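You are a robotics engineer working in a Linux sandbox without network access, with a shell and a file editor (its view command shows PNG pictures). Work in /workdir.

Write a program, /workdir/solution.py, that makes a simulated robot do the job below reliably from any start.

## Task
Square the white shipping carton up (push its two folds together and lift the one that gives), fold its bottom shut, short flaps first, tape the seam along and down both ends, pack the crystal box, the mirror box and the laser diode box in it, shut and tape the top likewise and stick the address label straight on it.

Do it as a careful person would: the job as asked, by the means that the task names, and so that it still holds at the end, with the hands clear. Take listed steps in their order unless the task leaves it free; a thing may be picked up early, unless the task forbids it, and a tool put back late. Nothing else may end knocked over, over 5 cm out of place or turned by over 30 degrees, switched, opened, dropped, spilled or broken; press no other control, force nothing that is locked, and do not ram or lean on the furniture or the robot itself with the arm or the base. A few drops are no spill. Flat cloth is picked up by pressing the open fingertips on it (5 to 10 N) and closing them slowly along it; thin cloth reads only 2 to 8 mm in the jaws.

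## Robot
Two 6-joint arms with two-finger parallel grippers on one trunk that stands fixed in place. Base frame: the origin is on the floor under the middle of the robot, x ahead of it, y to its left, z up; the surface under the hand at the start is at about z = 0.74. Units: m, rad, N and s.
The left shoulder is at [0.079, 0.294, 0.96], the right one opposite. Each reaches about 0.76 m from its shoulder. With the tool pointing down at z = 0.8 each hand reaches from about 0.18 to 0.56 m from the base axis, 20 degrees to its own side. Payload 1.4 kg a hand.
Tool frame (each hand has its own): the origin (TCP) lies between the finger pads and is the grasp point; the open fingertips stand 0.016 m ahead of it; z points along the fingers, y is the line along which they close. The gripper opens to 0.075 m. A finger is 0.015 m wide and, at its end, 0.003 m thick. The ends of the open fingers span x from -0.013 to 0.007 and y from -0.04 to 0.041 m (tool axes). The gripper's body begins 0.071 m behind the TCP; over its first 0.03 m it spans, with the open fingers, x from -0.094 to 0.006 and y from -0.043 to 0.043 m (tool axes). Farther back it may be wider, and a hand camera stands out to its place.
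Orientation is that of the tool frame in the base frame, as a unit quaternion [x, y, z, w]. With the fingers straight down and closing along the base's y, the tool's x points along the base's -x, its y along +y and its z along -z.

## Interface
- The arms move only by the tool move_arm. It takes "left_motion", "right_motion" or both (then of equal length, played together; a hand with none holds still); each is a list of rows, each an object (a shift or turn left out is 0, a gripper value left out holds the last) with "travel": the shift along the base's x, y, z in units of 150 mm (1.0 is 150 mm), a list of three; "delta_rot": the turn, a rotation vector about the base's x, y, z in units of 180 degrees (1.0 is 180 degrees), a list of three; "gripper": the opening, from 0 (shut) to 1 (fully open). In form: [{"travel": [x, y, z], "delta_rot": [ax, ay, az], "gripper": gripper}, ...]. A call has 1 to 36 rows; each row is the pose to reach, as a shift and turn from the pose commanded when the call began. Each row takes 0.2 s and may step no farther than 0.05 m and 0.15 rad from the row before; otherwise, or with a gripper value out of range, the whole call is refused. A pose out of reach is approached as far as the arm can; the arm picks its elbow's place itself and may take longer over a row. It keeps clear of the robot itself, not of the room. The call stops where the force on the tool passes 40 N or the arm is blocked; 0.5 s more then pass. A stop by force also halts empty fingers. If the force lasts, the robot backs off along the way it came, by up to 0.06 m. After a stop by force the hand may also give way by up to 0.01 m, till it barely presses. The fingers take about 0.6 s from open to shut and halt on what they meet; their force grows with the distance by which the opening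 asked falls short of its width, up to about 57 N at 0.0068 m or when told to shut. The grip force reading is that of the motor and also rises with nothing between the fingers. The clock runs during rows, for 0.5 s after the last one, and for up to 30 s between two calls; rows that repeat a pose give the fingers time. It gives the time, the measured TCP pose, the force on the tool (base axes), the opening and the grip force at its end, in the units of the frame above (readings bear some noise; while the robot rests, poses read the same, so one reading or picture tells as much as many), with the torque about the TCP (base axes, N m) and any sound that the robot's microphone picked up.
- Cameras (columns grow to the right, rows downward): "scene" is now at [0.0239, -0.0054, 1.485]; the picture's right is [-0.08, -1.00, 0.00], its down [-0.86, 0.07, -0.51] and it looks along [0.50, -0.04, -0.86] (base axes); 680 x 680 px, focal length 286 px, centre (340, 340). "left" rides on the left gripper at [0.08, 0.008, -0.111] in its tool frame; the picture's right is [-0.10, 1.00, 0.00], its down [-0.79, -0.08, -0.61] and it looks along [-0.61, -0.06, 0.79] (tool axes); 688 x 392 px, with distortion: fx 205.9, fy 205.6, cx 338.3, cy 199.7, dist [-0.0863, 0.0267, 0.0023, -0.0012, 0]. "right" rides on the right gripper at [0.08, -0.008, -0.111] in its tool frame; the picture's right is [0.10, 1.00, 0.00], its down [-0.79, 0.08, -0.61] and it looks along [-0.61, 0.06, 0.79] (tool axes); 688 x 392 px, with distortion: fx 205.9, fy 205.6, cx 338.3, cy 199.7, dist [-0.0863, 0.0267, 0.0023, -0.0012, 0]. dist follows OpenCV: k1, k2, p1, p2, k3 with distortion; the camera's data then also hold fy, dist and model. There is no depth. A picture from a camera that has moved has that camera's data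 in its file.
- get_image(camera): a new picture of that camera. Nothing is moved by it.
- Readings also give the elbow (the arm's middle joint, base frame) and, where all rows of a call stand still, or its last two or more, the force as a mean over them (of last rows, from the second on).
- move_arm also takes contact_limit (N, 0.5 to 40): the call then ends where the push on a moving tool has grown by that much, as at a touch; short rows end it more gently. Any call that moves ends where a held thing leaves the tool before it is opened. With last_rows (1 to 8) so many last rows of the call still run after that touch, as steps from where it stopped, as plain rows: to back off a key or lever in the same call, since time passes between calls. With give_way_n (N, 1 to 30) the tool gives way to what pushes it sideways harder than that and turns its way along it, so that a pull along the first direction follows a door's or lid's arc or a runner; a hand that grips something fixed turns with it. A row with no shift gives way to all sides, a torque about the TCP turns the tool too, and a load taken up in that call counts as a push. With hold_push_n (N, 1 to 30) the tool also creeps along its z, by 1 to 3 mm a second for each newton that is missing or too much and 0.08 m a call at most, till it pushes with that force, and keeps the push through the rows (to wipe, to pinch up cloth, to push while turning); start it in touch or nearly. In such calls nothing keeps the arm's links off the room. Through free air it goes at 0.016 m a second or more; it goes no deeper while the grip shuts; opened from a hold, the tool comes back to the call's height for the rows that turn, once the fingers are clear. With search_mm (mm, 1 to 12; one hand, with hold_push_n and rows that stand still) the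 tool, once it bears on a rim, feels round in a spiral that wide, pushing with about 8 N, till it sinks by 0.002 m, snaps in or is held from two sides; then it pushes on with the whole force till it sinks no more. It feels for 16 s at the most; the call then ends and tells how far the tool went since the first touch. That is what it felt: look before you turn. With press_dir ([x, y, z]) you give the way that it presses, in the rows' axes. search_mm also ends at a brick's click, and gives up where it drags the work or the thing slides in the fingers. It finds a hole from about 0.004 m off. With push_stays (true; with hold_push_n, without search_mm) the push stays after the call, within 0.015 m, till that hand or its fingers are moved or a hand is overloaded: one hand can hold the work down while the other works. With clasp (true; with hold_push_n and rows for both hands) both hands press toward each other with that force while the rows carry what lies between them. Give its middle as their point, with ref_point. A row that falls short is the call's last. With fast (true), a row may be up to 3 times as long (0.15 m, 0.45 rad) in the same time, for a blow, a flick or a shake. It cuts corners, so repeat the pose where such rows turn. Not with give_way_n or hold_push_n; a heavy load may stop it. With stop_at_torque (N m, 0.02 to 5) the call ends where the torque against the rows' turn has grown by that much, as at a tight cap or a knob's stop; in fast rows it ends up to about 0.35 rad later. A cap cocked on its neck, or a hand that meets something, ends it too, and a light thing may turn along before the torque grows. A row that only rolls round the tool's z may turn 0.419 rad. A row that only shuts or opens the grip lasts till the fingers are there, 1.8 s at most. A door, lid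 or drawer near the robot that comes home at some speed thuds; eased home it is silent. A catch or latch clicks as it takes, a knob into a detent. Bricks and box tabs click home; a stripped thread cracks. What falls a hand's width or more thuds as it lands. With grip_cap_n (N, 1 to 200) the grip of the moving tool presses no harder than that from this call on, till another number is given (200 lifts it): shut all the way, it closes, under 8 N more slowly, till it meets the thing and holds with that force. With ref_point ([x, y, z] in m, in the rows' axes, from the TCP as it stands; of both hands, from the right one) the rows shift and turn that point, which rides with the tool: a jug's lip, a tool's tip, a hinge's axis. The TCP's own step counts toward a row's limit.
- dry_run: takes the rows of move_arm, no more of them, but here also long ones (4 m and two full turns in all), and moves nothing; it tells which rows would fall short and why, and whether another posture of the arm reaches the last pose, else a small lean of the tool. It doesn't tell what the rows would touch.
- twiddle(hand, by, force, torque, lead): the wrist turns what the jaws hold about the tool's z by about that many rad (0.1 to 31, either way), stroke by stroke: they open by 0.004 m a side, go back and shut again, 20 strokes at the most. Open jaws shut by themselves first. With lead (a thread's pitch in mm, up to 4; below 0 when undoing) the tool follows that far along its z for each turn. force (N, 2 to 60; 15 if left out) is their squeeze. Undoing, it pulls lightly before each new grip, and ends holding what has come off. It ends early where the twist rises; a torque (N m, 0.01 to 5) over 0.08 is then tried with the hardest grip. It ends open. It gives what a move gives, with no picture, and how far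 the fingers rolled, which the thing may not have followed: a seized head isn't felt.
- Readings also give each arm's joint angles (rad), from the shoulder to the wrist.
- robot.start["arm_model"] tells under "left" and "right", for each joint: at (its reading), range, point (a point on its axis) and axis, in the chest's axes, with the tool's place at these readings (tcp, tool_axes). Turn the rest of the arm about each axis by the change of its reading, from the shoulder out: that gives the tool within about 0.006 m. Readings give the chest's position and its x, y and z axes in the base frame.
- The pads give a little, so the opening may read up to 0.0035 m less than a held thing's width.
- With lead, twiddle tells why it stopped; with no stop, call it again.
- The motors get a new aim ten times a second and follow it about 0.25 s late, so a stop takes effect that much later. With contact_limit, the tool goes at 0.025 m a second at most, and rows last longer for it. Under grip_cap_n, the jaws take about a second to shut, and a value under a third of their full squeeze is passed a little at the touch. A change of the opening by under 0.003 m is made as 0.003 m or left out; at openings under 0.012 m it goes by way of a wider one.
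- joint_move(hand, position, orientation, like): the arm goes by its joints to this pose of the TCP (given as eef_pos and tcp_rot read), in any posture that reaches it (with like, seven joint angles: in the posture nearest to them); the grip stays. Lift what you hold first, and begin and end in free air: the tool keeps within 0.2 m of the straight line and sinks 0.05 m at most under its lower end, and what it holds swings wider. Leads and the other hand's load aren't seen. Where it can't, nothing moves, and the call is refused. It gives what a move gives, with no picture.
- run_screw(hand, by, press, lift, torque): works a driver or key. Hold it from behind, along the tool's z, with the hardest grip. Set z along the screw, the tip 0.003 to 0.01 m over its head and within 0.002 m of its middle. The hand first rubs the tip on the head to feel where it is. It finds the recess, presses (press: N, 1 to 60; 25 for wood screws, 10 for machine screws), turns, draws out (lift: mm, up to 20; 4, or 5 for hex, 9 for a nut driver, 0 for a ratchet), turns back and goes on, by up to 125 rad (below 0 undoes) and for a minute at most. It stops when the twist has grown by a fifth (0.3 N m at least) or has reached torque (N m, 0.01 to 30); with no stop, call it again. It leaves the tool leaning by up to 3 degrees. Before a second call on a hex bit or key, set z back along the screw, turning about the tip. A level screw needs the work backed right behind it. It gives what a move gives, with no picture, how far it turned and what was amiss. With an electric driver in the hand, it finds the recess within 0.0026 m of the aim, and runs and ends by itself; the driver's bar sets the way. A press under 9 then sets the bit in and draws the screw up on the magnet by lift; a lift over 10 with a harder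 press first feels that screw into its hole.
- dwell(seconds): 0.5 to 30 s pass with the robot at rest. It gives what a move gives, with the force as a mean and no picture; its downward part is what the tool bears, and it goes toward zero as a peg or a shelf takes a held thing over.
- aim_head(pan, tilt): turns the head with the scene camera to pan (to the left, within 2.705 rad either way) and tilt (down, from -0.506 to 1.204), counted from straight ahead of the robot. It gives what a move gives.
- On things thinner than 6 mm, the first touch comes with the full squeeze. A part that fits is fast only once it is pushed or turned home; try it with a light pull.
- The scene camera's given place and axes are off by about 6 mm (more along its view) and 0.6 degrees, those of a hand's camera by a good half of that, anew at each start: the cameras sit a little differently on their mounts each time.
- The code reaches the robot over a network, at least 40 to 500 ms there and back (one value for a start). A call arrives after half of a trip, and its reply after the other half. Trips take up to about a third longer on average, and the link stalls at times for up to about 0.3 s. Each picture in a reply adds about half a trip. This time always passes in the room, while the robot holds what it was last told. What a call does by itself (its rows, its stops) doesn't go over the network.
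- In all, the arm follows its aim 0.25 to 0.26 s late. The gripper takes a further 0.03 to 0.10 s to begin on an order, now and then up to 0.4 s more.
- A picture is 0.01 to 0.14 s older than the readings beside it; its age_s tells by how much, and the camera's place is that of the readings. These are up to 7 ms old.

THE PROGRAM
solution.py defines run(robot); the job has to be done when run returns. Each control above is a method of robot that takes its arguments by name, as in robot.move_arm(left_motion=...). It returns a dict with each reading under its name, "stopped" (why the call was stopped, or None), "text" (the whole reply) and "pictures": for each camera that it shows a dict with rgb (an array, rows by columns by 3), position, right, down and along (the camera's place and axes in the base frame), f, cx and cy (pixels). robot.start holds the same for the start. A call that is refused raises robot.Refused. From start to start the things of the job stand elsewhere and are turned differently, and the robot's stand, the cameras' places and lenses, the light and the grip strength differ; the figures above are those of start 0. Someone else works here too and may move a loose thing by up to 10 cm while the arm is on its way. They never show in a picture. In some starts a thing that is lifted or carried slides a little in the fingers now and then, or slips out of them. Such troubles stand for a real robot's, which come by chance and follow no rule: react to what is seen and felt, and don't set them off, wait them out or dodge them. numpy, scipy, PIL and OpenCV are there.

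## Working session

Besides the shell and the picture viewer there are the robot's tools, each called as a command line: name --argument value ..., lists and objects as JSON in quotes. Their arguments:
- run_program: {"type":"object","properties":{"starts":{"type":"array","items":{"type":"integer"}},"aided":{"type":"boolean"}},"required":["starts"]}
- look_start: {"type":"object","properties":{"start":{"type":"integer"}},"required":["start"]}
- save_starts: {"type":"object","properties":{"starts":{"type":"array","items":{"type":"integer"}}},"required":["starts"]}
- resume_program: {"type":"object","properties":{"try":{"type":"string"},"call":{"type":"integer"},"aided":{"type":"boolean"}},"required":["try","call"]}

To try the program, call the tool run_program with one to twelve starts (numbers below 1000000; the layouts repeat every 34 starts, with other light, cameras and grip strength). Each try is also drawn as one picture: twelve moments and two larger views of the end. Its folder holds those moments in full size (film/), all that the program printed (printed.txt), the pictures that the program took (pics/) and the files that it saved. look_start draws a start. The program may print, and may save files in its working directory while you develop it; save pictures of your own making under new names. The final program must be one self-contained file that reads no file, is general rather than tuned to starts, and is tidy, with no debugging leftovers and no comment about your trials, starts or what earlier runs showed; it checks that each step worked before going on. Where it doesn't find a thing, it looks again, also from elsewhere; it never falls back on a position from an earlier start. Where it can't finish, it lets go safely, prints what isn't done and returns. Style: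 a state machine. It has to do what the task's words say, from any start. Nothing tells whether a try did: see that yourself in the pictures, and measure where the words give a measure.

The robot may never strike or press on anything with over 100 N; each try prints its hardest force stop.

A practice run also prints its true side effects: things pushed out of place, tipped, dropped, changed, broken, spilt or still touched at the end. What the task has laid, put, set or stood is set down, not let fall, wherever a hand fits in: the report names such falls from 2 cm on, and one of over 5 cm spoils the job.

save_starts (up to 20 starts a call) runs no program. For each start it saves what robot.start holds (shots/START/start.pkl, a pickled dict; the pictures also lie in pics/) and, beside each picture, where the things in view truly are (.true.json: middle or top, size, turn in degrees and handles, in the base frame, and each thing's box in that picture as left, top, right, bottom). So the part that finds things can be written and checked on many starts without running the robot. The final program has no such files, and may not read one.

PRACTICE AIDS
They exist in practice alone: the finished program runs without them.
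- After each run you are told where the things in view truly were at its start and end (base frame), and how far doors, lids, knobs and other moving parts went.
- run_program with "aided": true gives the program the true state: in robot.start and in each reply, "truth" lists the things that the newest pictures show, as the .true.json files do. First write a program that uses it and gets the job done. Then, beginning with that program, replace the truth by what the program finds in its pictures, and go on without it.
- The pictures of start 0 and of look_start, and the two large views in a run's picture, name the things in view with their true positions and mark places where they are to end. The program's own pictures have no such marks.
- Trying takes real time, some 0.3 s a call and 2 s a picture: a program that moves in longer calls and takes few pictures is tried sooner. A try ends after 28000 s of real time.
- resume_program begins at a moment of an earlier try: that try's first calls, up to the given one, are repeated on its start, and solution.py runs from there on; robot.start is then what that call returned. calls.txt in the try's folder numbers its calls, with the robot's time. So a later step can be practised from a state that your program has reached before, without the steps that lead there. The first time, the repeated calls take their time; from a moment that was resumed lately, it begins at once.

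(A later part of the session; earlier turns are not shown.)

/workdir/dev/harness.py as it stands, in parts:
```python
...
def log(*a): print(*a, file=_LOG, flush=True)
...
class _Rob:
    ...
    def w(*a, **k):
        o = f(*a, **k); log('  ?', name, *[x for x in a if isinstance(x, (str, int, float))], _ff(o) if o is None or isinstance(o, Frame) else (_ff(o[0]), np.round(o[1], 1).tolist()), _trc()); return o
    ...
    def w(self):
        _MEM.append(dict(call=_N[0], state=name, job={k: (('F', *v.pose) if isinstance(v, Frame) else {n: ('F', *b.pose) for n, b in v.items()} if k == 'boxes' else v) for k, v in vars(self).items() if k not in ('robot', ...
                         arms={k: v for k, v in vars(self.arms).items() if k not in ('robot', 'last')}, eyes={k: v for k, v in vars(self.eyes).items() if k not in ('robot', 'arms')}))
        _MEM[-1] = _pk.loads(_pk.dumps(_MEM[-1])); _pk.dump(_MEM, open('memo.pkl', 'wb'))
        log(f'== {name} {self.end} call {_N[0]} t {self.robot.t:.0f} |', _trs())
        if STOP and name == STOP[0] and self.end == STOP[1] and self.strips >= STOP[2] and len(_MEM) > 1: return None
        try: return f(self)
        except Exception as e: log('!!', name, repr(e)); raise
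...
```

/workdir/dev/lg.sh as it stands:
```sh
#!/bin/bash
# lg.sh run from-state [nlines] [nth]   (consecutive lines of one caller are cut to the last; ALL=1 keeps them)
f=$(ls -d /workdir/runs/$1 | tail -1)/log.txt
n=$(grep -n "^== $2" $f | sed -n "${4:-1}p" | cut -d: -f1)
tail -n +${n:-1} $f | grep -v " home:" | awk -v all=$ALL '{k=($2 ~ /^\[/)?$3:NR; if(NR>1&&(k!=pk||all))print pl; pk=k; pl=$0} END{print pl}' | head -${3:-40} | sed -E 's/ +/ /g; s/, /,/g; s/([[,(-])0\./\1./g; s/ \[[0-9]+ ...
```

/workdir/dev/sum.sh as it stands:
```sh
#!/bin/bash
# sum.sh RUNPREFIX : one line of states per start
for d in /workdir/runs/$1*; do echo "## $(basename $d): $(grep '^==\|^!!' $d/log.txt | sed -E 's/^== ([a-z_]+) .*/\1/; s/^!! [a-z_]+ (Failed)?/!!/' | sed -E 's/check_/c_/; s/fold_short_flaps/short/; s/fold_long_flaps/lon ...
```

run_program --starts '[7,4,18,9,21,31]' --aided true

```text
start 7: the program ran to its end; ended at 1249 s after 570 calls; force stops 1, the hardest at 40 N; side effects: none; picture: runs/094_start7/film.png
truly, at the start (base frame, m): white shipping carton middle [0.382, -0.095, 0.742], turned -75.0 degrees; crystal box middle [0.4, 0.222, 0.757], turned 116.0 degrees; white shipping carton inside top [0.339, -0.107, 0.818], turned -75.0 degrees; mirror box middle [0.419, 0.331, 0.757], turned -42.0 degrees; laser diode box middle [0.505, 0.275, 0.755], turned -29.0 degrees; address label middle [0.606, 0.107, 0.815], turned -88.0 degrees; white shipping carton left bottom flap middle [0.291, -0.083, 0.748], turned to 0.0 degrees (shut 90.0, open 0.0); white shipping carton front bottom flap middle [0.296, -0.118, 0.742], turned to 0.0 degrees (shut 90.0, open 0.0); white shipping carton left wall middle [0.373, -0.061, 0.748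], turned to 2.0 degrees (shut 90.0, open 0.0); white shipping carton back bottom flap middle [0.335, -0.263, 0.751], turned to 0.0 degrees (shut 90.0, open 0.0); white shipping carton left top flap middle [0.455, -0.039, 0.748], turned to 0.0 degrees (shut 90.0, open 0.0); white shipping carton back wall middle [0.421, -0.24, 0.751], turned to 178.0 degrees (shut 90.0, open 0.0); white shipping carton front top flap middle [0.468, -0.072, 0.742], turned to 0.0 degrees (shut 90.0, open 0.0); white shipping carton back top flap middle [0.507, -0.217, 0.751], turned to 0.0 degrees (shut 90.0, open 0.0); label feeder middle [0.632, 0.108, 0.777], turned -88.0 degrees; red tape gun middle [0.485, -0.469, 0.769], turned 33.0 degrees
truly, at the end (base frame, m): white shipping carton middle [0.3, -0.073, 0.792], turned 91.0 degrees; crystal box middle [0.362, -0.053, 0.764], turned 16.0 degrees; white shipping carton inside top [0.377, -0.072, 0.748], turned 91.0 degrees; mirror box middle [0.419, 0.331, 0.757], turned -42.0 degrees; laser diode box middle [0.505, 0.275, 0.755], turned -29.0 degrees; address label middle [0.606, 0.107, 0.815], turned -88.0 degrees; red tape gun middle [0.37, -0.549, 0.769], turned -112.0 degrees; white shipping carton right top flap middle [0.375, 0.04, 0.877], turned to -1.4 degrees (shut 90.0, open 0.0); white shipping carton right wall middle [0.376, 0.039, 0.793], turned to 90.2 degrees (shut 90.0, open 0.0); white shipping carton left top flap middle [0.378, -0.184, 0.877], turned to 0.0 degrees (shut 90.0, open 0.0); white shipping carton front top flap middle [0.299, -0.073, 0.881], turned to -1.1 degrees (shut 90.0, open 0.0); white shipping carton left wall middle [0.378, -0.184, 0.793], turned to 90.2 degrees (shut 90.0, open 0.0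); white shipping carton right bottom flap middle [0.376, 0.001, 0.746], turned to 89.7 degrees (shut 90.0, open 0.0)
truly, parts that move: white shipping carton left bottom flap turns from 90 (shut) to 0 (open) degrees: 0 at the start, -1.1 to 99.3 on the way, 89.7 at the end; white shipping carton front bottom flap turns from 90 (shut) to 0 (open) degrees: 0 at the start, -10.7 to 90.3 on the way, 89.9 at the end; white shipping carton left wall turns from 90 (shut) to 0 (open) degrees: 2 at the start, 2 to 135 on the way, 90.2 at the end; white shipping carton back bottom flap turns from 90 (shut) to 0 (open) degrees: 0 at the start, -20.8 to 90.3 on the way, 89.9 at the end; white shipping carton left top flap turns from 90 (shut) to 0 (open) degrees: 0 at the start, 0 to 0 on the way, 0 at the end; white shipping carton back wall turns from 90 (shut) to 0 (open) degrees: 178 at the start, 45 to 178 on the way, 89.8 at the end; white shipping carton front top flap turns from 90 (shut) to 0 (open) degrees: 0 at the start, -11.6 to 5 on the way, -1.1 at the end; white shipping carton back top flap turns from 90 (shut) to 0 (open) degrees: 0 at the start, -19.3 to 11.5 on the way, 1.2 at the end
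square_up: the arm was stopped (stopped in row 11 (left hand): the force on the tool passed its limit at 40 N (the readings are from after the stop); the commanded pose is now the measured one)
pack: the carton does not come to its stand
pack: the carton does not come to its stand
pack: the carton does not come to its stand
pack: the carton does not come to its stand
Not done: pack (top) and all that follows it.

start 4: the program ran to its end; ended at 1571 s after 771 calls; force stops 0; side effects: none; picture: runs/094_start4/film.png
truly, at the start (base frame, m): crystal box middle [0.371, 0.115, 0.757], turned -167.0 degrees; white shipping carton inside top [0.453, -0.094, 0.818], turned -100.0 degrees; mirror box middle [0.28, -0.001, 0.757], turned -119.0 degrees; laser diode box middle [0.464, 0.254, 0.755], turned -8.0 degrees; address label middle [0.523, 0.136, 0.815], turned -103.0 degrees; white shipping carton left bottom flap middle [0.42, -0.053, 0.748], turned to 0.0 degrees (shut 90.0, open 0.0); label feeder middle [0.548, 0.131, 0.777], turned -103.0 degrees; white shipping carton front bottom flap middle [0.41, -0.087, 0.742], turned to 0.0 degrees (shut 90.0, open 0.0); white shipping carton back bottom flap middle [0.384, -0.235, 0.751], turned to 0.0 degrees (shut 90.0, open 0.0); white shipping carton left wall middle [0.503, -0.067, 0.748], turned to 2.0 degrees (shut 90.0, open 0.0); white shipping carton back wall middle [0.472, -0.25, 0.751], turned to 178.0 degrees (shut 90.0, open 0.0); white shipping carton left top flap middle [0.587, -0.082, 0.748], turned to 0.0 degrees (shut 90.0, open 0.0); white shipping carton front top flap middle [0.585, -0.117, 0.742], turned to 0.0 degrees (shut 90.0, open 0.0); white shipping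 carton back top flap middle [0.56, -0.265, 0.751], turned to 0.0 degrees (shut 90.0, open 0.0)
truly, at the end (base frame, m): white shipping carton middle [0.518, -0.144, 0.792], turned -95.0 degrees; address label middle [0.47, -0.138, 0.845], turned 176.0 degrees; white shipping carton right wall middle [0.432, -0.249, 0.792], turned to 89.8 degrees (shut 90.0, open 0.0); white shipping carton right top flap middle [0.435, -0.211, 0.839], turned to 89.8 degrees (shut 90.0, open 0.0); red tape gun middle [0.537, -0.497, 0.769], turned -10.0 degrees; white shipping carton back top flap middle [0.403, -0.134, 0.843], turned to 90.1 degrees (shut 90.0, open 0.0); label feeder middle [0.548, 0.131, 0.777], turned -103.0 degrees; white shipping carton back wall middle [0.365, -0.131, 0.792], turned to 90.2 degrees (shut 90.0, open 0.0)
truly, parts that move: white shipping carton left bottom flap turns from 90 (shut) to 0 (open) degrees: 0 at the start, -0.8 to 97.1 on the way, 89.7 at the end; white shipping carton front bottom flap turns from 90 (shut) to 0 (open) degrees: 0 at the start, -7.2 to 90.3 on the way, 90 at the end; white shipping carton back bottom flap turns from 90 (shut) to 0 (open) degrees: 0 at the start, -22.3 to 90.3 on the way, 90 at the end; white shipping carton left wall turns from 90 (shut) to 0 (open) degrees: 2 at the start, 2 to 135 on the way, 89.8 at the end; white shipping carton back wall turns from 90 (shut) to 0 (open) degrees: 178 at the start, 45 to 178 on the way, 90.2 at the end; white shipping carton left top flap turns from 90 (shut) to 0 (open) degrees: 0 at the start, -0.1 to 98.7 on the way, 89.8 at the end; white shipping carton front top flap turns from 90 (shut) to 0 (open) degrees: 0 at the start, -9.3 to 90.3 on the way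, 90.1 at the end; white shipping carton back top flap turns from 90 (shut) to 0 (open) degrees: 0 at the start, -21.7 to 90.3 on the way, 90.1 at the end
pack: the carton does not come to its stand
The job is at its end.

start 18: the program ran to its end; ended at 1492 s after 740 calls; force stops 0; side effects: none; picture: runs/094_start18/film.png
truly, at the start (base frame, m): white shipping carton middle [0.447, -0.11, 0.742], turned 16.0 degrees; crystal box middle [0.497, 0.323, 0.757], turned 172.0 degrees; white shipping carton inside top [0.459, -0.153, 0.818], turned 16.0 degrees; mirror box middle [0.412, 0.103, 0.757], turned 162.0 degrees; laser diode box middle [0.353, 0.196, 0.755], turned -171.0 degrees; address label middle [0.499, 0.163, 0.815], turned -91.0 degrees; white shipping carton left top flap middle [0.39, -0.039, 0.748], turned to 0.0 degrees (shut 90.0, open 0.0); white shipping carton left wall middle [0.413, -0.12, 0.748], turned to 2.0 degrees (shut 90.0, open 0.0); white shipping carton front top flap middle [0.423, -0.025, 0.742], turned to 0.0 degrees (shut 90.0, open 0.0); label feeder middle [0.525, 0.163, 0.777], turned -91.0 degrees; white shipping carton left bottom flap middle [0.437, -0.202, 0.748], turned to 0.0 degrees (shut 90.0, open 0.0); white shipping carton front bottom flap middle [0.472, -0.196, 0.742], turned to 0.0 degrees (shut 90.0, open 0.0); white shipping carton back top flap middle [0.567, 0.016, 0.751], turned to 0.0 degrees (shut 90.0, open 0.0); white shipping carton back wall middle [0.591, -0.069, 0.751], turned to 178.0 degrees (shut 90.0, open 0.0); white shipping carton back bottom flap middle [0.616, -0.154, 0.751], turned to 0.0 degrees (shut 90.0, open 0.0)
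truly, at the end (base frame, m): white shipping carton middle [0.522, -0.142, 0.792], turned -97.0 degrees; address label middle [0.457, -0.133, 0.845], turned 172.0 degrees; white shipping carton right wall middle [0.432, -0.244, 0.792], turned to 90.0 degrees (shut 90.0, open 0.0); white shipping carton right top flap middle [0.437, -0.206, 0.839], turned to 89.8 degrees (shut 90.0, open 0.0); red tape gun middle [0.511, -0.438, 0.769], turned 4.0 degrees; label feeder middle [0.525, 0.163, 0.777], turned -91.0 degrees; white shipping carton back top flap middle [0.407, -0.128, 0.843], turned to 90.1 degrees (shut 90.0, open 0.0); white shipping carton back wall middle [0.369, -0.123, 0.792], turned to 90.0 degrees (shut 90.0, open 0.0); white shipping carton left wall middle [0.458, -0.021, 0.792], turned to 90.0 degrees (shut 90.0, open 0.0)
truly, parts that move: white shipping carton left top flap turns from 90 (shut) to 0 (open) degrees: 0 at the start, 0 to 99.6 on the way, 89.8 at the end; white shipping carton left wall turns from 90 (shut) to 0 (open) degrees: 2 at the start, 2 to 135 on the way, 90 at the end; white shipping carton front top flap turns from 90 (shut) to 0 (open) degrees: 0 at the start, -8.9 to 90.3 on the way, 90.1 at the end; white shipping carton left bottom flap turns from 90 (shut) to 0 (open) degrees: 0 at the start, -0.7 to 95.4 on the way, 89.7 at the end; white shipping carton front bottom flap turns from 90 (shut) to 0 (open) degrees: 0 at the start, 0 to 90.3 on the way, 90 at the end; white shipping carton back top flap turns from 90 (shut) to 0 (open) degrees: 0 at the start, -21.6 to 90.3 on the way, 90.1 at the end; white shipping carton back wall turns from 90 (shut) to 0 (open) degrees: 178 at the start, 45 to 178 on the way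, 90 at the end; white shipping carton back bottom flap turns from 90 (shut) to 0 (open) degrees: 0 at the start, -20.9 to 90.3 on the way, 90 at the end
The job is at its end.

start 9: the program ran to its end; ended at 496 s after 251 calls; force stops 1, the hardest at 40 N; side effects: none; picture: runs/094_start9/film.png
truly, at the start (base frame, m): white shipping carton middle [0.322, 0.006, 0.742], turned -84.0 degrees; crystal box middle [0.35, 0.255, 0.757], turned -124.0 degrees; white shipping carton inside top [0.277, 0.002, 0.818], turned -84.0 degrees; mirror box middle [0.541, 0.343, 0.757], turned -179.0 degrees; laser diode box middle [0.259, 0.192, 0.755], turned 9.0 degrees; address label middle [0.448, 0.225, 0.815], turned -89.0 degrees; white shipping carton left bottom flap middle [0.234, 0.033, 0.748], turned to 0.0 degrees (shut 90.0, open 0.0); white shipping carton left wall middle [0.318, 0.041, 0.748], turned to 2.0 degrees (shut 90.0, open 0.0); white shipping carton front bottom flap middle [0.233, -0.002, 0.742], turned to 0.0 degrees (shut 90.0, open 0.0); white shipping carton left top flap middle [0.403, 0.049, 0.748], turned to 0.0 degrees (shut 90.0, open 0.0); white shipping carton front top flap middle [0.41, 0.015, 0.742], turned to 0.0 degrees (shut 90.0, open 0.0); white shipping carton back wall middle [0.336, -0.143, 0.751], turned to 178.0 degrees (shut 90.0, open 0.0); white shipping carton back bottom flap middle [0.248, -0.152, 0.751], turned to 0.0 degrees (shut 90.0, open 0.0); white shipping carton back top flap middle [0.425, -0.134, 0.751], turned to 0.0 degrees (shut 90.0, open 0.0); label feeder middle [0.474, 0.225, 0.777], turned -89.0 degrees; leaflet middle [0.702, -0.011, 0.873], turned -98.0 degrees
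truly, at the end (base frame, m): white shipping carton middle [0.33, -0.306, 0.866], turned -28.0 degrees; crystal box middle [0.35, 0.255, 0.757], turned -124.0 degrees; white shipping carton inside top [0.366, -0.238, 0.911], turned -28.0 degrees; mirror box middle [0.541, 0.343, 0.757], turned -179.0 degrees; laser diode box middle [0.259, 0.192, 0.755], turned 9.0 degrees; address label middle [0.448, 0.225, 0.815], turned -89.0 degrees; white shipping carton front bottom flap middle [0.332, -0.303, 0.955], turned to 4.1 degrees (shut 90.0, open 0.0); red tape gun middle [0.387, -0.546, 0.769], turned -111.0 degrees; white shipping carton left bottom flap middle [0.267, -0.184, 0.951], turned to -11.6 degrees (shut 90.0, open 0.0); white shipping carton front top flap middle [0.33, -0.305, 0.778], turned to 0.6 degrees (shut 90.0, open 0.0); white shipping carton right bottom flap middle [0.446, -0.278, 0.937], turned to 50.6 degrees (shut 90.0, open 0.0); white shipping carton left wall middle [0.274, -0.188, 0.866], turned to 84.9 degrees (shut 90.0, open 0.0); label feeder middle [0.474, 0.225, 0.777], turned -89.0 degrees; white shipping carton right wall middle [0.471, -0.294, 0.866], turned to 84.9 degrees (shut 90.0, open 0.0); white shipping carton back bottom flap middle [0.415, -0.176, 0.955], turned to -2.4 degrees (shut 90.0, open 0.0); white shipping carton left top flap middle [0.274, -0.188, 0.782], turned to -0.1 degrees (shut 90.0, open 0.0)
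truly, parts that move: white shipping carton left bottom flap turns from 90 (shut) to 0 (open) degrees: 0 at the start, -37.6 to 12.4 on the way, -11.6 at the end; white shipping carton left wall turns from 90 (shut) to 0 (open) degrees: 2 at the start, 2 to 135 on the way, 84.9 at the end; white shipping carton front bottom flap turns from 90 (shut) to 0 (open) degrees: 0 at the start, -8.3 to 16.6 on the way, 4.1 at the end; white shipping carton left top flap turns from 90 (shut) to 0 (open) degrees: 0 at the start, -0.1 to 0 on the way, -0.1 at the end; white shipping carton front top flap turns from 90 (shut) to 0 (open) degrees: 0 at the start, -7.5 to 4.9 on the way, 0.6 at the end; white shipping carton back wall turns from 90 (shut) to 0 (open) degrees: 178 at the start, 45 to 178 on the way, 95.1 at the end; white shipping carton back bottom flap turns from 90 (shut) to 0 (open) degrees: 0 at the start, -22 to 11.2 on the way, -2.4 at the end; white shipping carton back top flap turns from 90 (shut) to 0 (open) degrees: 0 at the start, -2.9 to 9.4 on the way, 1.3 at the end
fold_short_flaps: the carton does not come to its stand
fold_long_flaps: the arm was stopped (stopped in row 2 (right hand): the force on the tool passed its limit at 40 N (the readings are from after the stop); the commanded pose is now the measured one)
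fold_long_flaps: a flap does not go down
fold_long_flaps: the arm was stopped (stopped in row 5 (right hand): the arm was blocked (hand on something outside); the commanded pose is now the measured one)
ease_off: the arm was stopped (right hand out of reach, approached as far as the arm can)
fold_long_flaps: the arm was stopped (stopped in row 2 (left hand): the arm was blocked (arm near the other arm); the commanded pose is now the measured one)
Not done: fold_long_flaps (bottom) and all that follows it.

start 21: the program ran to its end; ended at 287 s after 148 calls; force stops 0; side effects: none; picture: runs/094_start21/film.png
truly, at the start (base frame, m): white shipping carton middle [0.335, -0.019, 0.742], turned -62.0 degrees; crystal box middle [0.458, 0.381, 0.757], turned -109.0 degrees; white shipping carton inside top [0.295, -0.04, 0.818], turned -62.0 degrees; mirror box middle [0.347, 0.241, 0.757], turned -78.0 degrees; laser diode box middle [0.242, 0.257, 0.755], turned -59.0 degrees; address label middle [0.441, 0.209, 0.815], turned -92.0 degrees; white shipping carton left bottom flap middle [0.243, -0.028, 0.748], turned to 0.0 degrees (shut 90.0, open 0.0); label feeder middle [0.467, 0.208, 0.777], turned -92.0 degrees; white shipping carton left wall middle [0.318, 0.012, 0.748], turned to 2.0 degrees (shut 90.0, open 0.0); white shipping carton front bottom flap middle [0.256, -0.061, 0.742], turned to 0.0 degrees (shut 90.0, open 0.0); white shipping carton left top flap middle [0.393, 0.051, 0.748], turned to 0.0 degrees (shut 90.0, open 0.0); white shipping carton front top flap middle [0.413, 0.022, 0.742], turned to 0.0 degrees (shut 90.0, open 0.0); white shipping carton back bottom flap middle [0.326, -0.193, 0.751], turned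 to 0.0 degrees (shut 90.0, open 0.0); white shipping carton back wall middle [0.405, -0.152, 0.751], turned to 178.0 degrees (shut 90.0, open 0.0); white shipping carton back top flap middle [0.483, -0.11, 0.751], turned to 0.0 degrees (shut 90.0, open 0.0); leaflet middle [0.676, -0.007, 0.873], turned -92.0 degrees
truly, at the end (base frame, m): white shipping carton middle [0.291, -0.158, 0.866], turned -50.0 degrees; crystal box middle [0.458, 0.381, 0.757], turned -109.0 degrees; white shipping carton inside top [0.35, -0.109, 0.911], turned -50.0 degrees; mirror box middle [0.347, 0.241, 0.757], turned -78.0 degrees; laser diode box middle [0.242, 0.257, 0.755], turned -59.0 degrees; address label middle [0.441, 0.209, 0.815], turned -92.0 degrees; red tape gun middle [0.381, -0.552, 0.769], turned -111.0 degrees; label feeder middle [0.467, 0.208, 0.777], turned -92.0 degrees; white shipping carton front bottom flap middle [0.29, -0.159, 0.955], turned to -0.8 degrees (shut 90.0, open 0.0); white shipping carton right bottom flap middle [0.436, -0.228, 0.951], turned to 0.5 degrees (shut 90.0, open 0.0); white shipping carton right wall middle [0.436, -0.228, 0.866], turned to 62.4 degrees (shut 90.0, open 0.0); white shipping carton left bottom flap middle [0.295, -0.055, 0.951], turned to 1.0 degrees (shut 90.0, open 0.0); white shipping carton left wall middle [0.295, -0.055, 0.866], turned to 62.4 degrees (shut 90.0, open 0.0); white shipping carton right top flap middle [0.436, -0.228, 0.782], turned to -0.0 degrees (shut 90.0, open 0.0); white shipping carton front top flap middle [0.291, -0.158, 0.778], turned to 0.8 degrees (shut 90.0, open 0.0); white shipping carton left top flap middle [0.295, -0.054, 0.782], turned to -0.3 degrees (shut 90.0, open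 0.0)
truly, parts that move: white shipping carton left bottom flap turns from 90 (shut) to 0 (open) degrees: 0 at the start, -0.8 to 7.3 on the way, 1 at the end; white shipping carton left wall turns from 90 (shut) to 0 (open) degrees: 2 at the start, 2 to 135 on the way, 62.4 at the end; white shipping carton front bottom flap turns from 90 (shut) to 0 (open) degrees: 0 at the start, -9 to 1.3 on the way, -0.8 at the end; white shipping carton left top flap turns from 90 (shut) to 0 (open) degrees: 0 at the start, -0.3 to 0 on the way, -0.3 at the end; white shipping carton front top flap turns from 90 (shut) to 0 (open) degrees: 0 at the start, -0.2 to 5.1 on the way, 0.8 at the end; white shipping carton back bottom flap turns from 90 (shut) to 0 (open) degrees: 0 at the start, -20.7 to 13.6 on the way, 0.7 at the end; white shipping carton back wall turns from 90 (shut) to 0 (open) degrees: 178 at the start, 45 to 178 on the way, 117.6 at the end; white shipping carton back top flap turns from 90 (shut) to 0 (open) degrees: 0 at the start, -0.8 to 0.1 on the way, -0.8 at the end
fold_short_flaps: a short flap does not go down
fold_short_flaps: the arm was stopped (stopped in row 27 (left hand): the arm was blocked (arm near the other arm); the commanded pose is now the measured one)
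fold_short_flaps: the arm was stopped (stopped in row 27 (left hand): the arm was blocked (arm near the other arm); the commanded pose is now the measured one)
fold_short_flaps: the arm was stopped (left hand out of reach, approached as far as the arm can)
ease_off: the arm was stopped (right hand out of reach, approached as far as the arm can)
Not done: fold_short_flaps (bottom) and all that follows it.

start 31: the program ran to its end; ended at 222 s after 148 calls; force stops 4, the hardest at 41 N; side effects: none; picture: runs/094_start31/film.png
truly, at the start (base frame, m): white shipping carton middle [0.372, -0.02, 0.742], turned -74.0 degrees; crystal box middle [0.357, 0.35, 0.757], turned 121.0 degrees; white shipping carton inside top [0.329, -0.032, 0.818], turned -74.0 degrees; mirror box middle [0.576, 0.301, 0.757], turned 22.0 degrees; laser diode box middle [0.265, 0.233, 0.755], turned 53.0 degrees; address label middle [0.427, 0.201, 0.815], turned -77.0 degrees; white shipping carton left bottom flap middle [0.281, -0.009, 0.748], turned to 0.0 degrees (shut 90.0, open 0.0); white shipping carton front bottom flap middle [0.286, -0.044, 0.742], turned to 0.0 degrees (shut 90.0, open 0.0); white shipping carton left wall middle [0.362, 0.014, 0.748], turned to 2.0 degrees (shut 90.0, open 0.0); white shipping carton back bottom flap middle [0.326, -0.188, 0.751], turned to 0.0 degrees (shut 90.0, open 0.0); white shipping carton back wall middle [0.412, -0.164, 0.751], turned to 178.0 degrees (shut 90.0, open 0.0); white shipping carton left top flap middle [0.444, 0.037, 0.748], turned to 0.0 degrees (shut 90.0, open 0.0); white shipping carton front top flap middle [0.457, 0.004, 0.742], turned to 0.0 degrees (shut 90.0, open 0.0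); label feeder middle [0.453, 0.207, 0.777], turned -77.0 degrees; white shipping carton back top flap middle [0.498, -0.141, 0.751], turned to 0.0 degrees (shut 90.0, open 0.0); red tape gun middle [0.389, -0.364, 0.769], turned 5.0 degrees
truly, at the end (base frame, m): white shipping carton middle [0.409, -0.086, 0.742], turned -90.0 degrees; crystal box middle [0.357, 0.35, 0.757], turned 121.0 degrees; white shipping carton inside top [0.365, -0.086, 0.818], turned -90.0 degrees; mirror box middle [0.576, 0.301, 0.757], turned 22.0 degrees; laser diode box middle [0.265, 0.233, 0.755], turned 53.0 degrees; address label middle [0.428, 0.2, 0.815], turned -76.0 degrees; red tape gun middle [0.383, -0.549, 0.769], turned -111.0 degrees; label feeder middle [0.453, 0.207, 0.777], turned -76.0 degrees; white shipping carton right bottom flap middle [0.325, -0.272, 0.745], turned to 0.2 degrees (shut 90.0, open 0.0); white shipping carton back bottom flap middle [0.321, -0.236, 0.751], turned to 0.1 degrees (shut 90.0, open 0.0); white shipping carton back wall middle [0.41, -0.236, 0.751], turned to 178.0 degrees (shut 90.0, open 0.0); white shipping carton left bottom flap middle [0.324, -0.051, 0.748], turned to 0.2 degrees (shut 90.0, open 0.0)
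truly, parts that move: white shipping carton left bottom flap turns from 90 (shut) to 0 (open) degrees: 0 at the start, -1.1 to 0.4 on the way, 0.2 at the end; white shipping carton front bottom flap turns from 90 (shut) to 0 (open) degrees: 0 at the start, 0 to 1.1 on the way, 0.2 at the end; white shipping carton left wall turns from 90 (shut) to 0 (open) degrees: 2 at the start, 2 to 3 on the way, 2 at the end; white shipping carton back bottom flap turns from 90 (shut) to 0 (open) degrees: 0 at the start, 0 to 0.1 on the way, 0.1 at the end; white shipping carton back wall turns from 90 (shut) to 0 (open) degrees: 178 at the start, 177 to 178 on the way, 178 at the end; white shipping carton left top flap turns from 90 (shut) to 0 (open) degrees: 0 at the start, -0.1 to 0 on the way, -0.1 at the end; white shipping carton front top flap turns from 90 (shut) to 0 (open) degrees: 0 at the start, 0 to 0.6 on the way, 0.6 at the end; white shipping carton back top flap turns from 90 (shut) to 0 (open) degrees: 0 at the start, 0 to 0.1 on the way, 0.1 at the end
square_up: the arm was stopped (stopped in row 10 (left hand): the force on the tool passed its limit at 40 N (the readings are from after the stop); the commanded pose is now the measured one)
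square_up: the arm was stopped (stopped in row 8 (left hand): the force on the tool passed its limit at 40 N (the readings are from after the stop); the commanded pose is now the measured one)
square_up: the arm was stopped (stopped in row 11 (left hand): the force on the tool passed its limit at 41 N (the readings are from after the stop); the commanded pose is now the measured one)
square_up: the arm was stopped (stopped in row 7 (left hand): the force on the tool passed its limit at 40 N (the readings are from after the stop); the commanded pose is now the measured one)
Not done: square_up (bottom) and all that follows it.
```

```bash
cd /workdir; dev/sum.sh 094
```

```text
## 094_start18:  survey make_roomx2 turn_gun slide_flatx4 square_up c_square stand_up c_standing short long TAPED TIPPED PACKED short long TAPED tape c_tape FINISHED
taped 1.00 1.00; taped 1.00 1.00; taped 1.00 1.00; taped 1.00 0.50; taped 1.00 1.00; askew -0.02 0.00; 
## 094_start21:  START c_square stand_up c_standing short !!('a short flap does not go down') short !!('the arm was stopped (stopped in row 27 (left hand): the arm was bl short !!('the arm was stopped (stopped in row 27 (left hand): the arm was bl short !!('the arm was stopped (left hand out of reach, approached as far as

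## 094_start31:  START !!('the arm was stopped (stopped in row 10 (left hand): the force on t c_square slide_flatx2 square_up !!('the arm was stopped (stopped in row 8 (left hand): the force on th c_square slide_flat square_up !!('the arm was stopped (stopped in row 11 (left hand): the force on t c_square slide_flatx2 square_up !!('the arm was stopped (stopped in row 7 (left hand): the force on th c_square slide_flat

## 094_start4:  survey make_roomx3 turn_gun slide_flatx2 square_up c_square stand_up c_standing short long TAPED TIPPED pack !!('the carton does not come to its stand') c_packing PACKED short long tape c_tape TAPED FINISHED
taped 1.00 1.00; taped 1.00 1.00; taped 1.00 0.50; taped 1.00 1.00; taped 1.00 1.00; askew 0.77 0.00; 
## 094_start7:  START !!('the arm was stopped (stopped in row 11 (left hand): the force on t c_square slide_flat square_up c_square stand_up c_standing short long TAPED TIPPED pack !!('the carton does not come to its stand') c_packing pack !!('the carton does not come to its stand') c_packing pack c_packing pack !!('the carton does not come to its stand') c_packing pack !!('the carton does not come to its stand') c_packing
taped 1.00 1.00; taped 1.00 1.00; 
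## 094_start9:  START c_square stand_up c_standing short !!('the carton does not come to its stand') short long !!('the arm was stopped (stopped in row 2 (right hand): the force on t long !!('a flap does not go down') long !!('the arm was stopped (stopped in row 5 (right hand): the arm was bl long !!('the arm was stopped (stopped in row 2 (left hand): the arm was blo
```

```bash
cd /workdir; dev/lg.sh 094_start7 'pack top' 30; echo; dev/lg.sh 094_start21 'fold_short' 26
```

```text
== pack top call 348 t 740 | C[.301,-.07,.792] y90 t90 w90
 ? find_carton 0.103 up False ('(.377,-.069,.0)',90.0) T(.224,-.070,180.0)
 350 :1114 l e[-3,5,-4] F[0,0,1] g60 r e[-2,-3,1] F[1,1,-1] g60 | C[.301,-.07,.792] y90 t90 w90
 351 :1115 l e[-4,2,-2] F[0,0,0] g60 r e[-2,2,5] F[1,0,-2] g60 | C[.301,-.07,.792] y90 t90 w90
 352 :1116 l e[-3,3,-6] F[0,0,2] g36 r e[-2,0,1] F[0,0,-1] g34 | C[.297,-.07,.792] y91 t90 rz0.793 w90
 353 :1117 l e[-5,4,-5] F[0,0,1] g3 r e[-6,-2,4] F[1,1,-2] g3 | C[.308,-.07,.792] y90 t89 rz0.794 w90 bat=9 frt=-10
 354 :1118 l e[-5,3,-4] F[0,0,1] g60 r e[-3,0,2] F[1,0,-1] g60 | C[.303,-.07,.792] y91 t90 w90
 355 :1119 l e[-4,3,-9] F[0,0,2] g60 r e[-1,-2,-2] F[0,0,0] g60 | C[.303,-.07,.792] y91 t90 w90
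 ? find_carton 0.103 up False ('(.380,-.068,.7)',90.0) T(.227,-.071,181.0)
 358 :1114 l e[-4,5,-5] F[0,0,1] g60 r e[-3,-2,2] F[1,1,-1] g60 | C[.303,-.07,.792] y91 t90 w90
 359 :1115 l e[-4,3,-2] F[1,0,0] g60 r e[-2,0,5] F[1,0,-2] g60 | C[.303,-.07,.792] y91 t90 w90
 360 :1116 l e[-1,3,-5] F[0,0,2] g36 r e[-1,-2,-1] F[0,0,0] g36 | C[.301,-.07,.792] y91 t89 rz0.793 w90
 361 :1117 l e[-5,4,-4] F[0,0,1] g9 r e[-3,-1,2] F[1,0,-1] g8 | C[.302,-.07,.792] y92 t89 rz0.793 w90 frt=-3
 362 :1118 l e[-4,3,-4] F[0,0,1] g60 r e[-3,0,3] F[1,0,-1] g60 | C[.305,-.069,.792] y91 t90 w90
 363 :1119 l e[-3,4,-8] F[0,0,2] g60 r e[-1,-1,-2] F[0,0,0] g60 | C[.305,-.069,.792] y91 t90 w90
 ? find_carton 0.103 up False ('(.382,-.066,1.2)',90.0) T(.229,-.070,181.0)
 366 :1114 l e[-4,6,-4] F[0,0,0] g60 r e[-3,-2,2] F[1,1,-2] g60 | C[.305,-.069,.792] y91 t90 w90
 367 :1115 l e[-3,2,-1] F[0,0,0] g60 r e[-1,1,5] F[1,0,-2] g60 | C[.305,-.069,.792] y91 t90 w90
 368 :1116 l e[-2,4,-5] F[0,0,2] g37 r e[-1,-1,0] F[0,0,0] g36 | C[.304,-.069,.792] y92 t89 rz0.793 w90
 369 :1117 l e[-5,5,-4] F[0,0,1] g2 r e[-4,-3,2] F[1,1,-2] g3 | C[.31,-.068,.792] y91 t89 rz0.793 w90 bat=9 frt=-11
 370 :1118 l e[-5,5,-5] F[0,0,1] g60 r e[-4,-1,2] F[1,0,-1] g60 | C[.303,-.068,.792] y91 t90 w90
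 371 :1119 l e[-3,4,-9] F[-1,0,2] g60 r e[-1,-2,-2] F[0,0,0] g60 | C[.303,-.068,.792] y91 t90 w90
 ? find_carton 0.103 up False ('(.380,-.065,.9)',90.0) T(.227,-.069,181.0)
 374 :1114 l e[-4,4,-4] F[0,0,0] g60 r e[-3,-3,3] F[1,1,-2] g60 | C[.303,-.068,.792] y91 t90 w90
 375 :1115 l e[-3,3,-2] F[0,0,0] g60 r e[-1,0,5] F[1,1,-2] g60 | C[.303,-.068,.792] y91 t90 w90
 376 :1116 l e[-2,2,-5] F[0,0,2] g35 r e[-2,-1,0] F[0,0,-1] g33 | C[.299,-.068,.792] y92 t90 rz0.793 w90
 377 :1117 l e[-5,2,-4] F[0,0,1] g6 r e[-6,1,2] F[1,0,-2] g4 | C[.307,-.069,.792] y92 t89 rz0.793 w90 bat=7 frt=-7
 378 :1118 l e[-5,4,-4] F[0,0,1] g60 r e[-4,-1,2] F[1,0,-1] g60 | C[.304,-.068,.792] y91 t90 w90
 379 :1119 l e[-3,5,-9] F[0,0,2] g60 r e[-2,-1,-2] F[0,0,0] g60 | C[.304,-.068,.792] y91 t90 w90
!! pack Failed('the carton does not come to its stand')

== fold_short_flaps bottom call 92 t 168 | C[.331,-.074,.866] y-90 t90 w84
 ? find_carton 0.175 up True ('(.409,-.079,-.2)',85.0) T(.408,-.074,.0)
 94 :1114 l e[0,1,0] F[0,0,0] g60 r e[-2,0,0] F[0,0,0] g60 | C[.331,-.074,.866] y-90 t90 w84
 95 :1115 l e[-1,1,1] F[0,0,-1] g60 r e[-1,1,1] F[0,0,-1] g60 | C[.331,-.074,.866] y-90 t90 w84
 96 :1116 l e[1,0,-1] F[0,0,1] g23 r e[-1,0,-2] F[0,0,1] g21 | C[.325,-.074,.866] y-89 t90 rz0.867 w84
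 97 :1117 l e[-1,5,1] F[0,-1,-1] g3 r e[-4,0,2] F[1,0,-1] g3 | C[.333,-.08,.867] y-90 t89 rz0.868 w87 bab=9 frb=-9
 98 :1118 l e[-3,2,0] F[1,0,0] g60 r e[-2,-1,0] F[0,0,0] g60 | C[.327,-.081,.866] y-90 t90 w87
 99 :1119 l e[1,0,-4] F[-1,0,1] g60 r e[0,0,-5] F[-1,0,1] g60 | C[.327,-.081,.866] y-90 t90 w87
 ? find_carton 0.175 up True ('(.403,-.080,-.0)',88.3) T(.404,-.081,.0)
 102 :1229 l e[1,1,1] F[0,-1,0] g0 r e[-1,-2,0] F[0,1,0] g0 | C[.327,-.081,.866] y-90 t90 w87
 103 :1230 l e[-2,1,0] F[1,-1,-1] g0 r e[0,-2,-3] F[0,1,0] g0 | C[.327,-.081,.866] y-90 t90 w87
 110 :1232 l e[-5,14,22] F[3,-2,-13] g0 r e[-1,1,-1] F[0,0,0] g0 | C[.295,-.102,.866] y-50 t90 w41
!! fold_short_flaps Failed('a short flap does not go down')
 111 :850 r e[0,0,0] F[0,0,0] g0 | C[.295,-.102,.866] y-50 t90 w41
 112 :853 r e[0,0,0] F[0,0,0] g12 | C[.296,-.098,.866] y-50 t90 w39
 113 :855 r e[0,2,-3] F[0,-2,1] g12 m15 | C[.296,-.098,.866] y-50 t90 w39
 115 :850 l e[0,1,2] F[0,0,-1] g0 | C[.294,-.146,.866] y-51 t90 w58
 116 :853 l e[2,0,3] F[0,0,-1] g12 | C[.291,-.158,.866] y-50 t90 w61
 117 :855 l e[0,2,0] F[0,0,0] g12 m4 | C[.291,-.158,.866] y-50 t90 w62
== fold_short_flaps bottom call 118 t 217 | C[.291,-.158,.866] y-50 t90 w62
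 ? find_carton 0.175 up True ('(.360,-.120,40.2)',81.5) T(.350,-.109,40.0)
 120 :1114 l e[0,0,0] F[0,0,0] g60 m9 r e[0,0,0] F[0,0,0] g60 m8 stopped in row 27 (left hand): the arm was blocked (arm near the other arm); the commanded pose is now th
!! fold_short_flaps Failed('the arm was stopped (stopped in row 27 (left hand): the arm was blocked (arm near the other arm); the commanded pose is now the measured one)'
 121 :850 r e[0,0,0] F[0,0,0] g60 m8 | C[.291,-.158,.866] y-50 t90 w62
 122 :853 r e[0,0,0] F[0,0,0] g72 m8 | C[.291,-.158,.866] y-50 t90 w62
 123 :855 r e[-3,-1,-4] a13 F[0,0,1] g72 m-24 | C[.291,-.158,.866] y-50 t90 w62
```

```bash
cd /workdir; ALL=1 dev/lg.sh 094_start21 'fold_short' 19 | tail -8; echo;  ALL=1 dev/lg.sh 094_start9 'fold_short' 200 | grep -v ":111[4-9]" | head -60
```

```text
 104 :1232 l e[-2,-1,2] F[0,-2,-1] g0 r e[-1,0,-1] F[0,2,0] g0 | C[.327,-.08,.866] y-90 t90 w87 leb=5
 105 :1232 l e[-3,-3,-1] F[0,-2,-1] g0 r e[-2,1,0] F[0,3,0] g0 | C[.304,-.082,.866] y-77 t90 w74 leb=7
 106 :1232 l e[-7,-7,-2] F[0,-1,-1] g0 r e[-5,5,1] F[1,1,1] g0 | C[.287,-.084,.866] y-64 t90 w58
 107 :1232 l e[-9,-3,-7] F[0,-1,-2] g0 r e[-3,4,2] F[0,1,0] g0 | C[.287,-.086,.866] y-61 t90 w52
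 108 :1232 l e[-4,0,-4] F[0,-1,-3] g0 r e[-2,3,1] F[0,0,0] g0 | C[.296,-.094,.866] y-55 t90 w44
 109 :1232 l e[-6,9,3] F[1,-2,-7] g0 r e[-1,1,0] F[0,0,0] g0 | C[.295,-.101,.866] y-51 t90 w41
 110 :1232 l e[-5,14,22] F[3,-2,-13] g0 r e[-1,1,-1] F[0,0,0] g0 | C[.295,-.102,.866] y-50 t90 w41
!! fold_short_flaps Failed('a short flap does not go down')

== fold_short_flaps bottom call 92 t 169 | C[.327,-.079,.866] y-90 t90 w83
 ? find_carton 0.175 up True ('(.403,-.088,-.4)',81.0) T(.404,-.079,.0)
 ? find_carton 0.175 up True ('(.405,-.088,-1.5)',82.9) T(.406,-.081,-1.0)
 ? find_carton 0.175 up True ('(.404,-.093,.2)',81.7) T(.406,-.086,.0)
 ? find_carton 0.175 up True ('(.401,-.091,-.4)',85.2) T(.402,-.087,-1.0)
!! fold_short_flaps Failed('the carton does not come to its stand')
 125 :850 r e[0,0,0] F[0,0,0] g60 m15 | C[.327,-.086,.866] y-90 t90 w87
 126 :853 r e[0,0,0] F[0,0,0] g73 m15 | C[.327,-.086,.866] y-90 t90 w87
 127 :855 r e[-1,2,-4] a13 F[0,0,1] g73 m-11 | C[.327,-.086,.866] y-90 t90 w87
 129 :850 l e[0,0,0] F[0,0,0] g60 m12 | C[.327,-.086,.866] y-90 t90 w87
 130 :853 l e[0,-1,0] F[0,0,0] g72 m12 | C[.327,-.086,.866] y-90 t90 w87
 131 :855 l e[-3,-2,-5] a18 F[0,0,1] g72 m-13 | C[.327,-.086,.866] y-90 t90 w87
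== fold_short_flaps bottom call 132 t 254 | C[.327,-.086,.866] y-90 t90 w87
 ? find_carton 0.175 up True ('(.402,-.090,-.0)',85.2) T(.404,-.086,.0)
 ? find_carton 0.175 up True ('(.409,-.091,-.5)',87.6) T(.411,-.090,.0)
 142 :1229 l e[0,2,0] F[0,-1,0] g0 r e[-1,-1,1] F[0,1,0] g0 m19 | C[.334,-.09,.866] y-90 t90 w89
 143 :1230 l e[0,0,-1] F[0,0,0] g0 r e[-1,-2,-3] F[0,1,0] g0 | C[.334,-.09,.866] y-90 t90 w89
 144 :1232 l e[-1,-2,0] F[0,-1,0] g0 r e[0,1,0] F[0,1,0] g0 | C[.333,-.092,.866] y-90 t90 w89 leb=5
 145 :1232 l e[-1,-3,1] F[0,-3,-1] g0 r e[-1,1,1] F[0,3,0] g0 | C[.333,-.092,.866] y-90 t90 w89 leb=12
 146 :1232 l e[-7,-8,-4] F[0,-1,0] g0 r e[-1,2,2] F[0,3,0] g0 | C[.293,-.096,.866] y-66 t90 w61 leb=4
 147 :1232 l e[-6,-4,-6] F[0,-1,-1] g0 r e[-2,3,2] F[0,2,0] g0 | C[.3,-.095,.866] y-63 t90 w53 leb=5
 148 :1232 l e[-8,1,-11] F[0,-1,-1] g0 r e[0,3,3] F[0,1,0] g0 | C[.312,-.11,.866] y-53 t90 w46 leb=5
 149 :1232 l e[-8,8,-2] F[1,-1,-5] g0 r e[0,1,0] F[0,0,0] g0 | C[.314,-.113,.866] y-51 t90 w42 leb=6
 150 :1232 l e[-4,12,6] F[1,0,-7] g0 r e[0,0,0] F[0,0,0] g0 | C[.324,-.127,.866] y-44 t90 w38 leb=6 frb=-3
 151 :1236 l e[1,-2,-2] F[-1,1,1] g0 r e[-1,2,1] F[0,-1,0] g0 m19 | C[.331,-.134,.866] y-50 t90 w65 leb=3
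 152 :1229 l e[2,-2,2] F[-1,1,0] g0 r e[1,0,0] F[0,0,0] g0 m16 | C[.331,-.134,.866] y-50 t90 w65 leb=3
 153 :1230 l e[1,-1,4] F[0,0,-1] g0 r e[1,-1,1] F[0,0,0] g0 | C[.333,-.133,.866] y-49 t90 rz0.867 w65 leb=3
 154 :1232 l e[0,-3,4] F[0,-1,0] g0 r e[-3,5,1] F[0,0,0] g0 | C[.331,-.116,.867] y-51 t90 w66 leb=3
 155 :1232 l e[-3,-7,6] F[0,0,0] g0 r e[-6,10,2] F[0,0,0] g0 | C[.33,-.101,.867] y-52 t90 w62 leb=3
 156 :1232 l e[-2,-7,6] F[0,0,0] g0 r e[-6,11,4] F[0,1,-2] g0 | C[.328,-.085,.866] y-51 t90 w56 leb=3
 157 :1232 l e[-2,-7,5] F[0,1,0] g0 r e[-3,12,5] F[0,1,-4] g0 | C[.329,-.066,.866] y-50 t90 w47 leb=3
 158 :1232 l e[-2,-5,3] F[0,1,0] g0 r e[-9,0,-5] F[1,1,-3] g0 | C[.326,-.055,.866] y-51 t90 w44 leb=3
 159 :1232 l e[0,-2,0] F[0,1,0] g0 r e[-11,-7,-5] F[1,1,-4] g0 | C[.328,-.041,.866] y-50 t90 w39
 160 :1232 l e[0,-1,0] F[0,1,0] g0 r e[-5,-9,5] F[2,0,-8] g0 | C[.332,-.03,.866] y-49 t90 w34
 161 :1236 l e[-1,-2,-3] F[0,2,1] g0 r e[-1,1,0] F[0,0,0] g0 m16 | C[.335,-.083,.866] y-52 t90 w63
== fold_long_flaps bottom call 162 t 314 | C[.335,-.083,.866] y-52 t90 w63
 ? find_carton 0.175 long ones up False ('(.509,-.065,5.9)',90.0) T(.395,-.036,38.0)
 164 :1261 l e[0,1,-1] F[0,0,0] g0 m-1 r e[0,-3,2] F[0,1,-1] g0 m14 | C[.335,-.083,.866] y-52 t90 w63
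 165 :1262 r e[1,-1,-3] F[0,0,0] g0 m11 | C[.335,-.083,.866] y-52 t90 w63
 166 :1263 l e[0,-1,2] F[0,0,0] g0 m11 r e[2,-2,-1] F[0,1,0] g0 m19 | C[.335,-.083,.866] y-52 t90 w63
 167 :1263 l e[-1,0,-5] F[0,0,1] g0 r e[0,3,19] F[0,2,-3] g0 | C[.336,-.083,.866] y-52 t90 w63
 168 :1263 l e[1,1,-1] F[0,0,1] g0 r e[-2,5,40] a5 F[1,4,-9] g0 | C[.336,-.083,.866] y-52 t90 w63 rib=5
 169 :1263 l e[1,0,-1] F[0,0,1] g0 r e[-1,5,51] a5 F[2,7,-16] g0 | C[.337,-.088,.87] y-52 t89 rz0.866 w63 bab=-5 rib=15
 170 :1265 r e[0,0,0] F[0,0,0] g0 stopped in row 2 (right hand): the force on the tool passed its limit at 40 N (the readings are from after the stop); the commanded pose
!! fold_long_flaps Failed('the arm was stopped (stopped in row 2 (right hand): the force on the tool passed its limit at 40 N (the readings are from after the stop); the 
 171 :850 r e[0,-1,0] F[0,0,0] g0 | C[.394,-.167,.866] y-59 t90 w87 rib=17
 172 :853 r e[0,-1,0] F[0,0,0] g12 | C[.394,-.167,.866] y-59 t90 w87 rib=17
 173 :855 r e[-1,-2,6] F[0,1,-1] g12 m9 | C[.394,-.167,.866] y-59 t90 w87 rib=17
 175 :850 l e[0,0,0] F[0,0,0] g0 | C[.394,-.167,.866] y-59 t90 w87 rib=17
 176 :853 l e[0,0,0] F[0,0,0] g12 | C[.392,-.168,.866] y-57 t90 w86 rib=17
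 177 :855 l e[-2,-1,-6] F[0,1,1] g12 m-5 | C[.392,-.168,.866] y-57 t90 w86 rib=17
== fold_long_flaps bottom call 178 t 347 | C[.392,-.168,.866] y-57 t90 w86 rib=17
 ? find_carton 0.175 long ones up False ('(.460,-.129,33.4)',90.0) T(.456,-.126,33.0)
 180 :1261 l e[0,3,-1] F[0,0,0] g0 r e[10,-3,5] a18 F[-1,1,-1] g0 m-27 | C[.392,-.168,.866] y-57 t90 w86 rib=17
 181 :1262 r e[7,-3,-4] a20 F[-2,1,0] g0 m-29 | C[.392,-.168,.866] y-57 t90 w86 rib=17
 182 :1263 l e[-1,1,1] F[0,0,-1] g0 r e[8,-1,1] a16 F[-2,1,-1] g0 m-19 | C[.392,-.168,.866] y-57 t90 w86 rib=17
 183 :1263 l e[6,-6,10] F[0,0,-2] g0 r e[7,2,6] a14 F[-3,2,-3] g0 m-14 | C[.394,-.168,.866] y-57 t90 w86 rib=18
 184 :1263 l e[11,-8,21] a5 F[0,-1,-5] g0 r e[9,11,20] a13 F[-4,1,-8] g0 m-10 | C[.401,-.166,.866] y-55 t90 w85 leb=-3 rib=27 bat=9 frt=-8
 185 :1263 l e[1,-8,3] F[0,0,-4] g0 r e[3,6,-26] a5 F[-2,-4,0] g0 m-6 | C[.424,-.203,.866] y-53 t90 w88 leb=-38 rib=97 frb=-4
 186 :1265 r e[7,-3,-25] F[-4,0,-2] g0 m-2 | C[.422,-.204,.866] y-53 t90 rz0.867 w88 leb=-38 rib=108 frb=-4
```

```bash
cd /workdir; cat > dev/sf.sh <<'E'
for d in /workdir/runs/$1*; do echo "$(basename $d): $(awk '/^== fold_short_flaps bottom/{on=1;next} /^==/{on=0} on && /fold_short_flaps:/ && !/draw_carton|carton_at|home:/' $d/log.txt | sed -E 's/.*C\[0(\.[0-9]+), ([-0-9.]+),.* y(-?[0-9]+) .*w([0-9]+).*/\1,\3,\4/' | head -${2:-20} | awk '{if($0!=p)printf "%s ", $0; p=$0}')"; done
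E
bash dev/sf.sh 093; bash dev/sf.sh 094; bash dev/sf.sh 091; grep -n "END" runs/094_start{9,21,4}/log.txt | cut -c1-400
```

```text
093_start0: .329,-88,90 .33,-88,90 .329,-88,90 .329,-88,89 
093_start11: .34,-90,91 .342,-90,91 .341,-90,91 .341,-90,90 
093_start18: 
093_start4: 
093_start7: 
093_start9: .325,-89,89 .327,-89,90 .327,-89,89 .326,-89,89 .326,-89,88 
094_start18: .324,-86,91 .323,-86,91 .325,-85,90 .324,-86,90 .323,-86,90 .322,-86,90 .321,-86,89 
094_start21: .327,-90,87 .304,-77,74 .287,-64,58 .287,-61,52 .296,-55,44 .295,-51,41 .295,-50,41 
094_start31: 
094_start4: .328,-90,91 .33,-90,91 .329,-90,91 .33,-89,90 
094_start7: .322,-89,92 .322,-89,91 .322,-89,90 
094_start9: .334,-90,89 .333,-90,89 .293,-66,61 .3,-63,53 .312,-53,46 .314,-51,42 .324,-44,38 .331,-50,65 .333,-49,65 .331,-51,66 .33,-52,62 .328,-51,56 .329,-50,47 .326,-51,44 .328,-50,39 .332,-49,34 .335,-52,63 
091_start0: .328,-90,89 .329,-90,89 .33,-90,90 .329,-89,90 .327,-90,89 .328,-90,89 .332,-91,89 .334,-92,88 .331,-94,88 
091_start1: .33,-88,90 .331,-88,90 .332,-88,90 .331,-88,89 .328,-88,88 .328,-89,88 .322,-93,88 .313,-104,87 .318,-105,88 .319,-105,88 .32,-105,88 
091_start11: 
091_start4: 
091_start7: 
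091_start9: 
runs/094_start9/log.txt:256:END C[0.33, -0.306, 0.866] y-28 t90 w85 leb=-12 rib=51 frb=4 {'left': [0.4, 1.0, -1.2, 2.0, 1.5, -1.5, 0.9, -5.0, -4.4], 'right': [-0.2, -0.9, 4.0, 1.8, 1.2, -1.2, 29.4, -0.7, 4.1]}
runs/094_start21/log.txt:151:END C[0.291, -0.158, 0.866] y-50 t90 w62 {'left': [0.6, 1.7, -1.9, 2.0, 0.3, -1.9, -1.5, -1.2, -1.5], 'right': [-0.7, -1.7, 1.3, 3.2, 2.3, -0.1, 19.1, -1.3, -10.3]}
runs/094_start4/log.txt:887:END C[0.518, -0.144, 0.792] y-95 t90 w90 bat=90 let=90 rit=90 frt=90 {'left': [0.2, 1.5, -0.2, -0.4, -1.1, 3.8, 1.0, 0.9, 6.8], 'right': [-0.1, -0.4, 1.2, -0.2, -0.8, 0.1, 5.7, 1.5, -1.0]}
```

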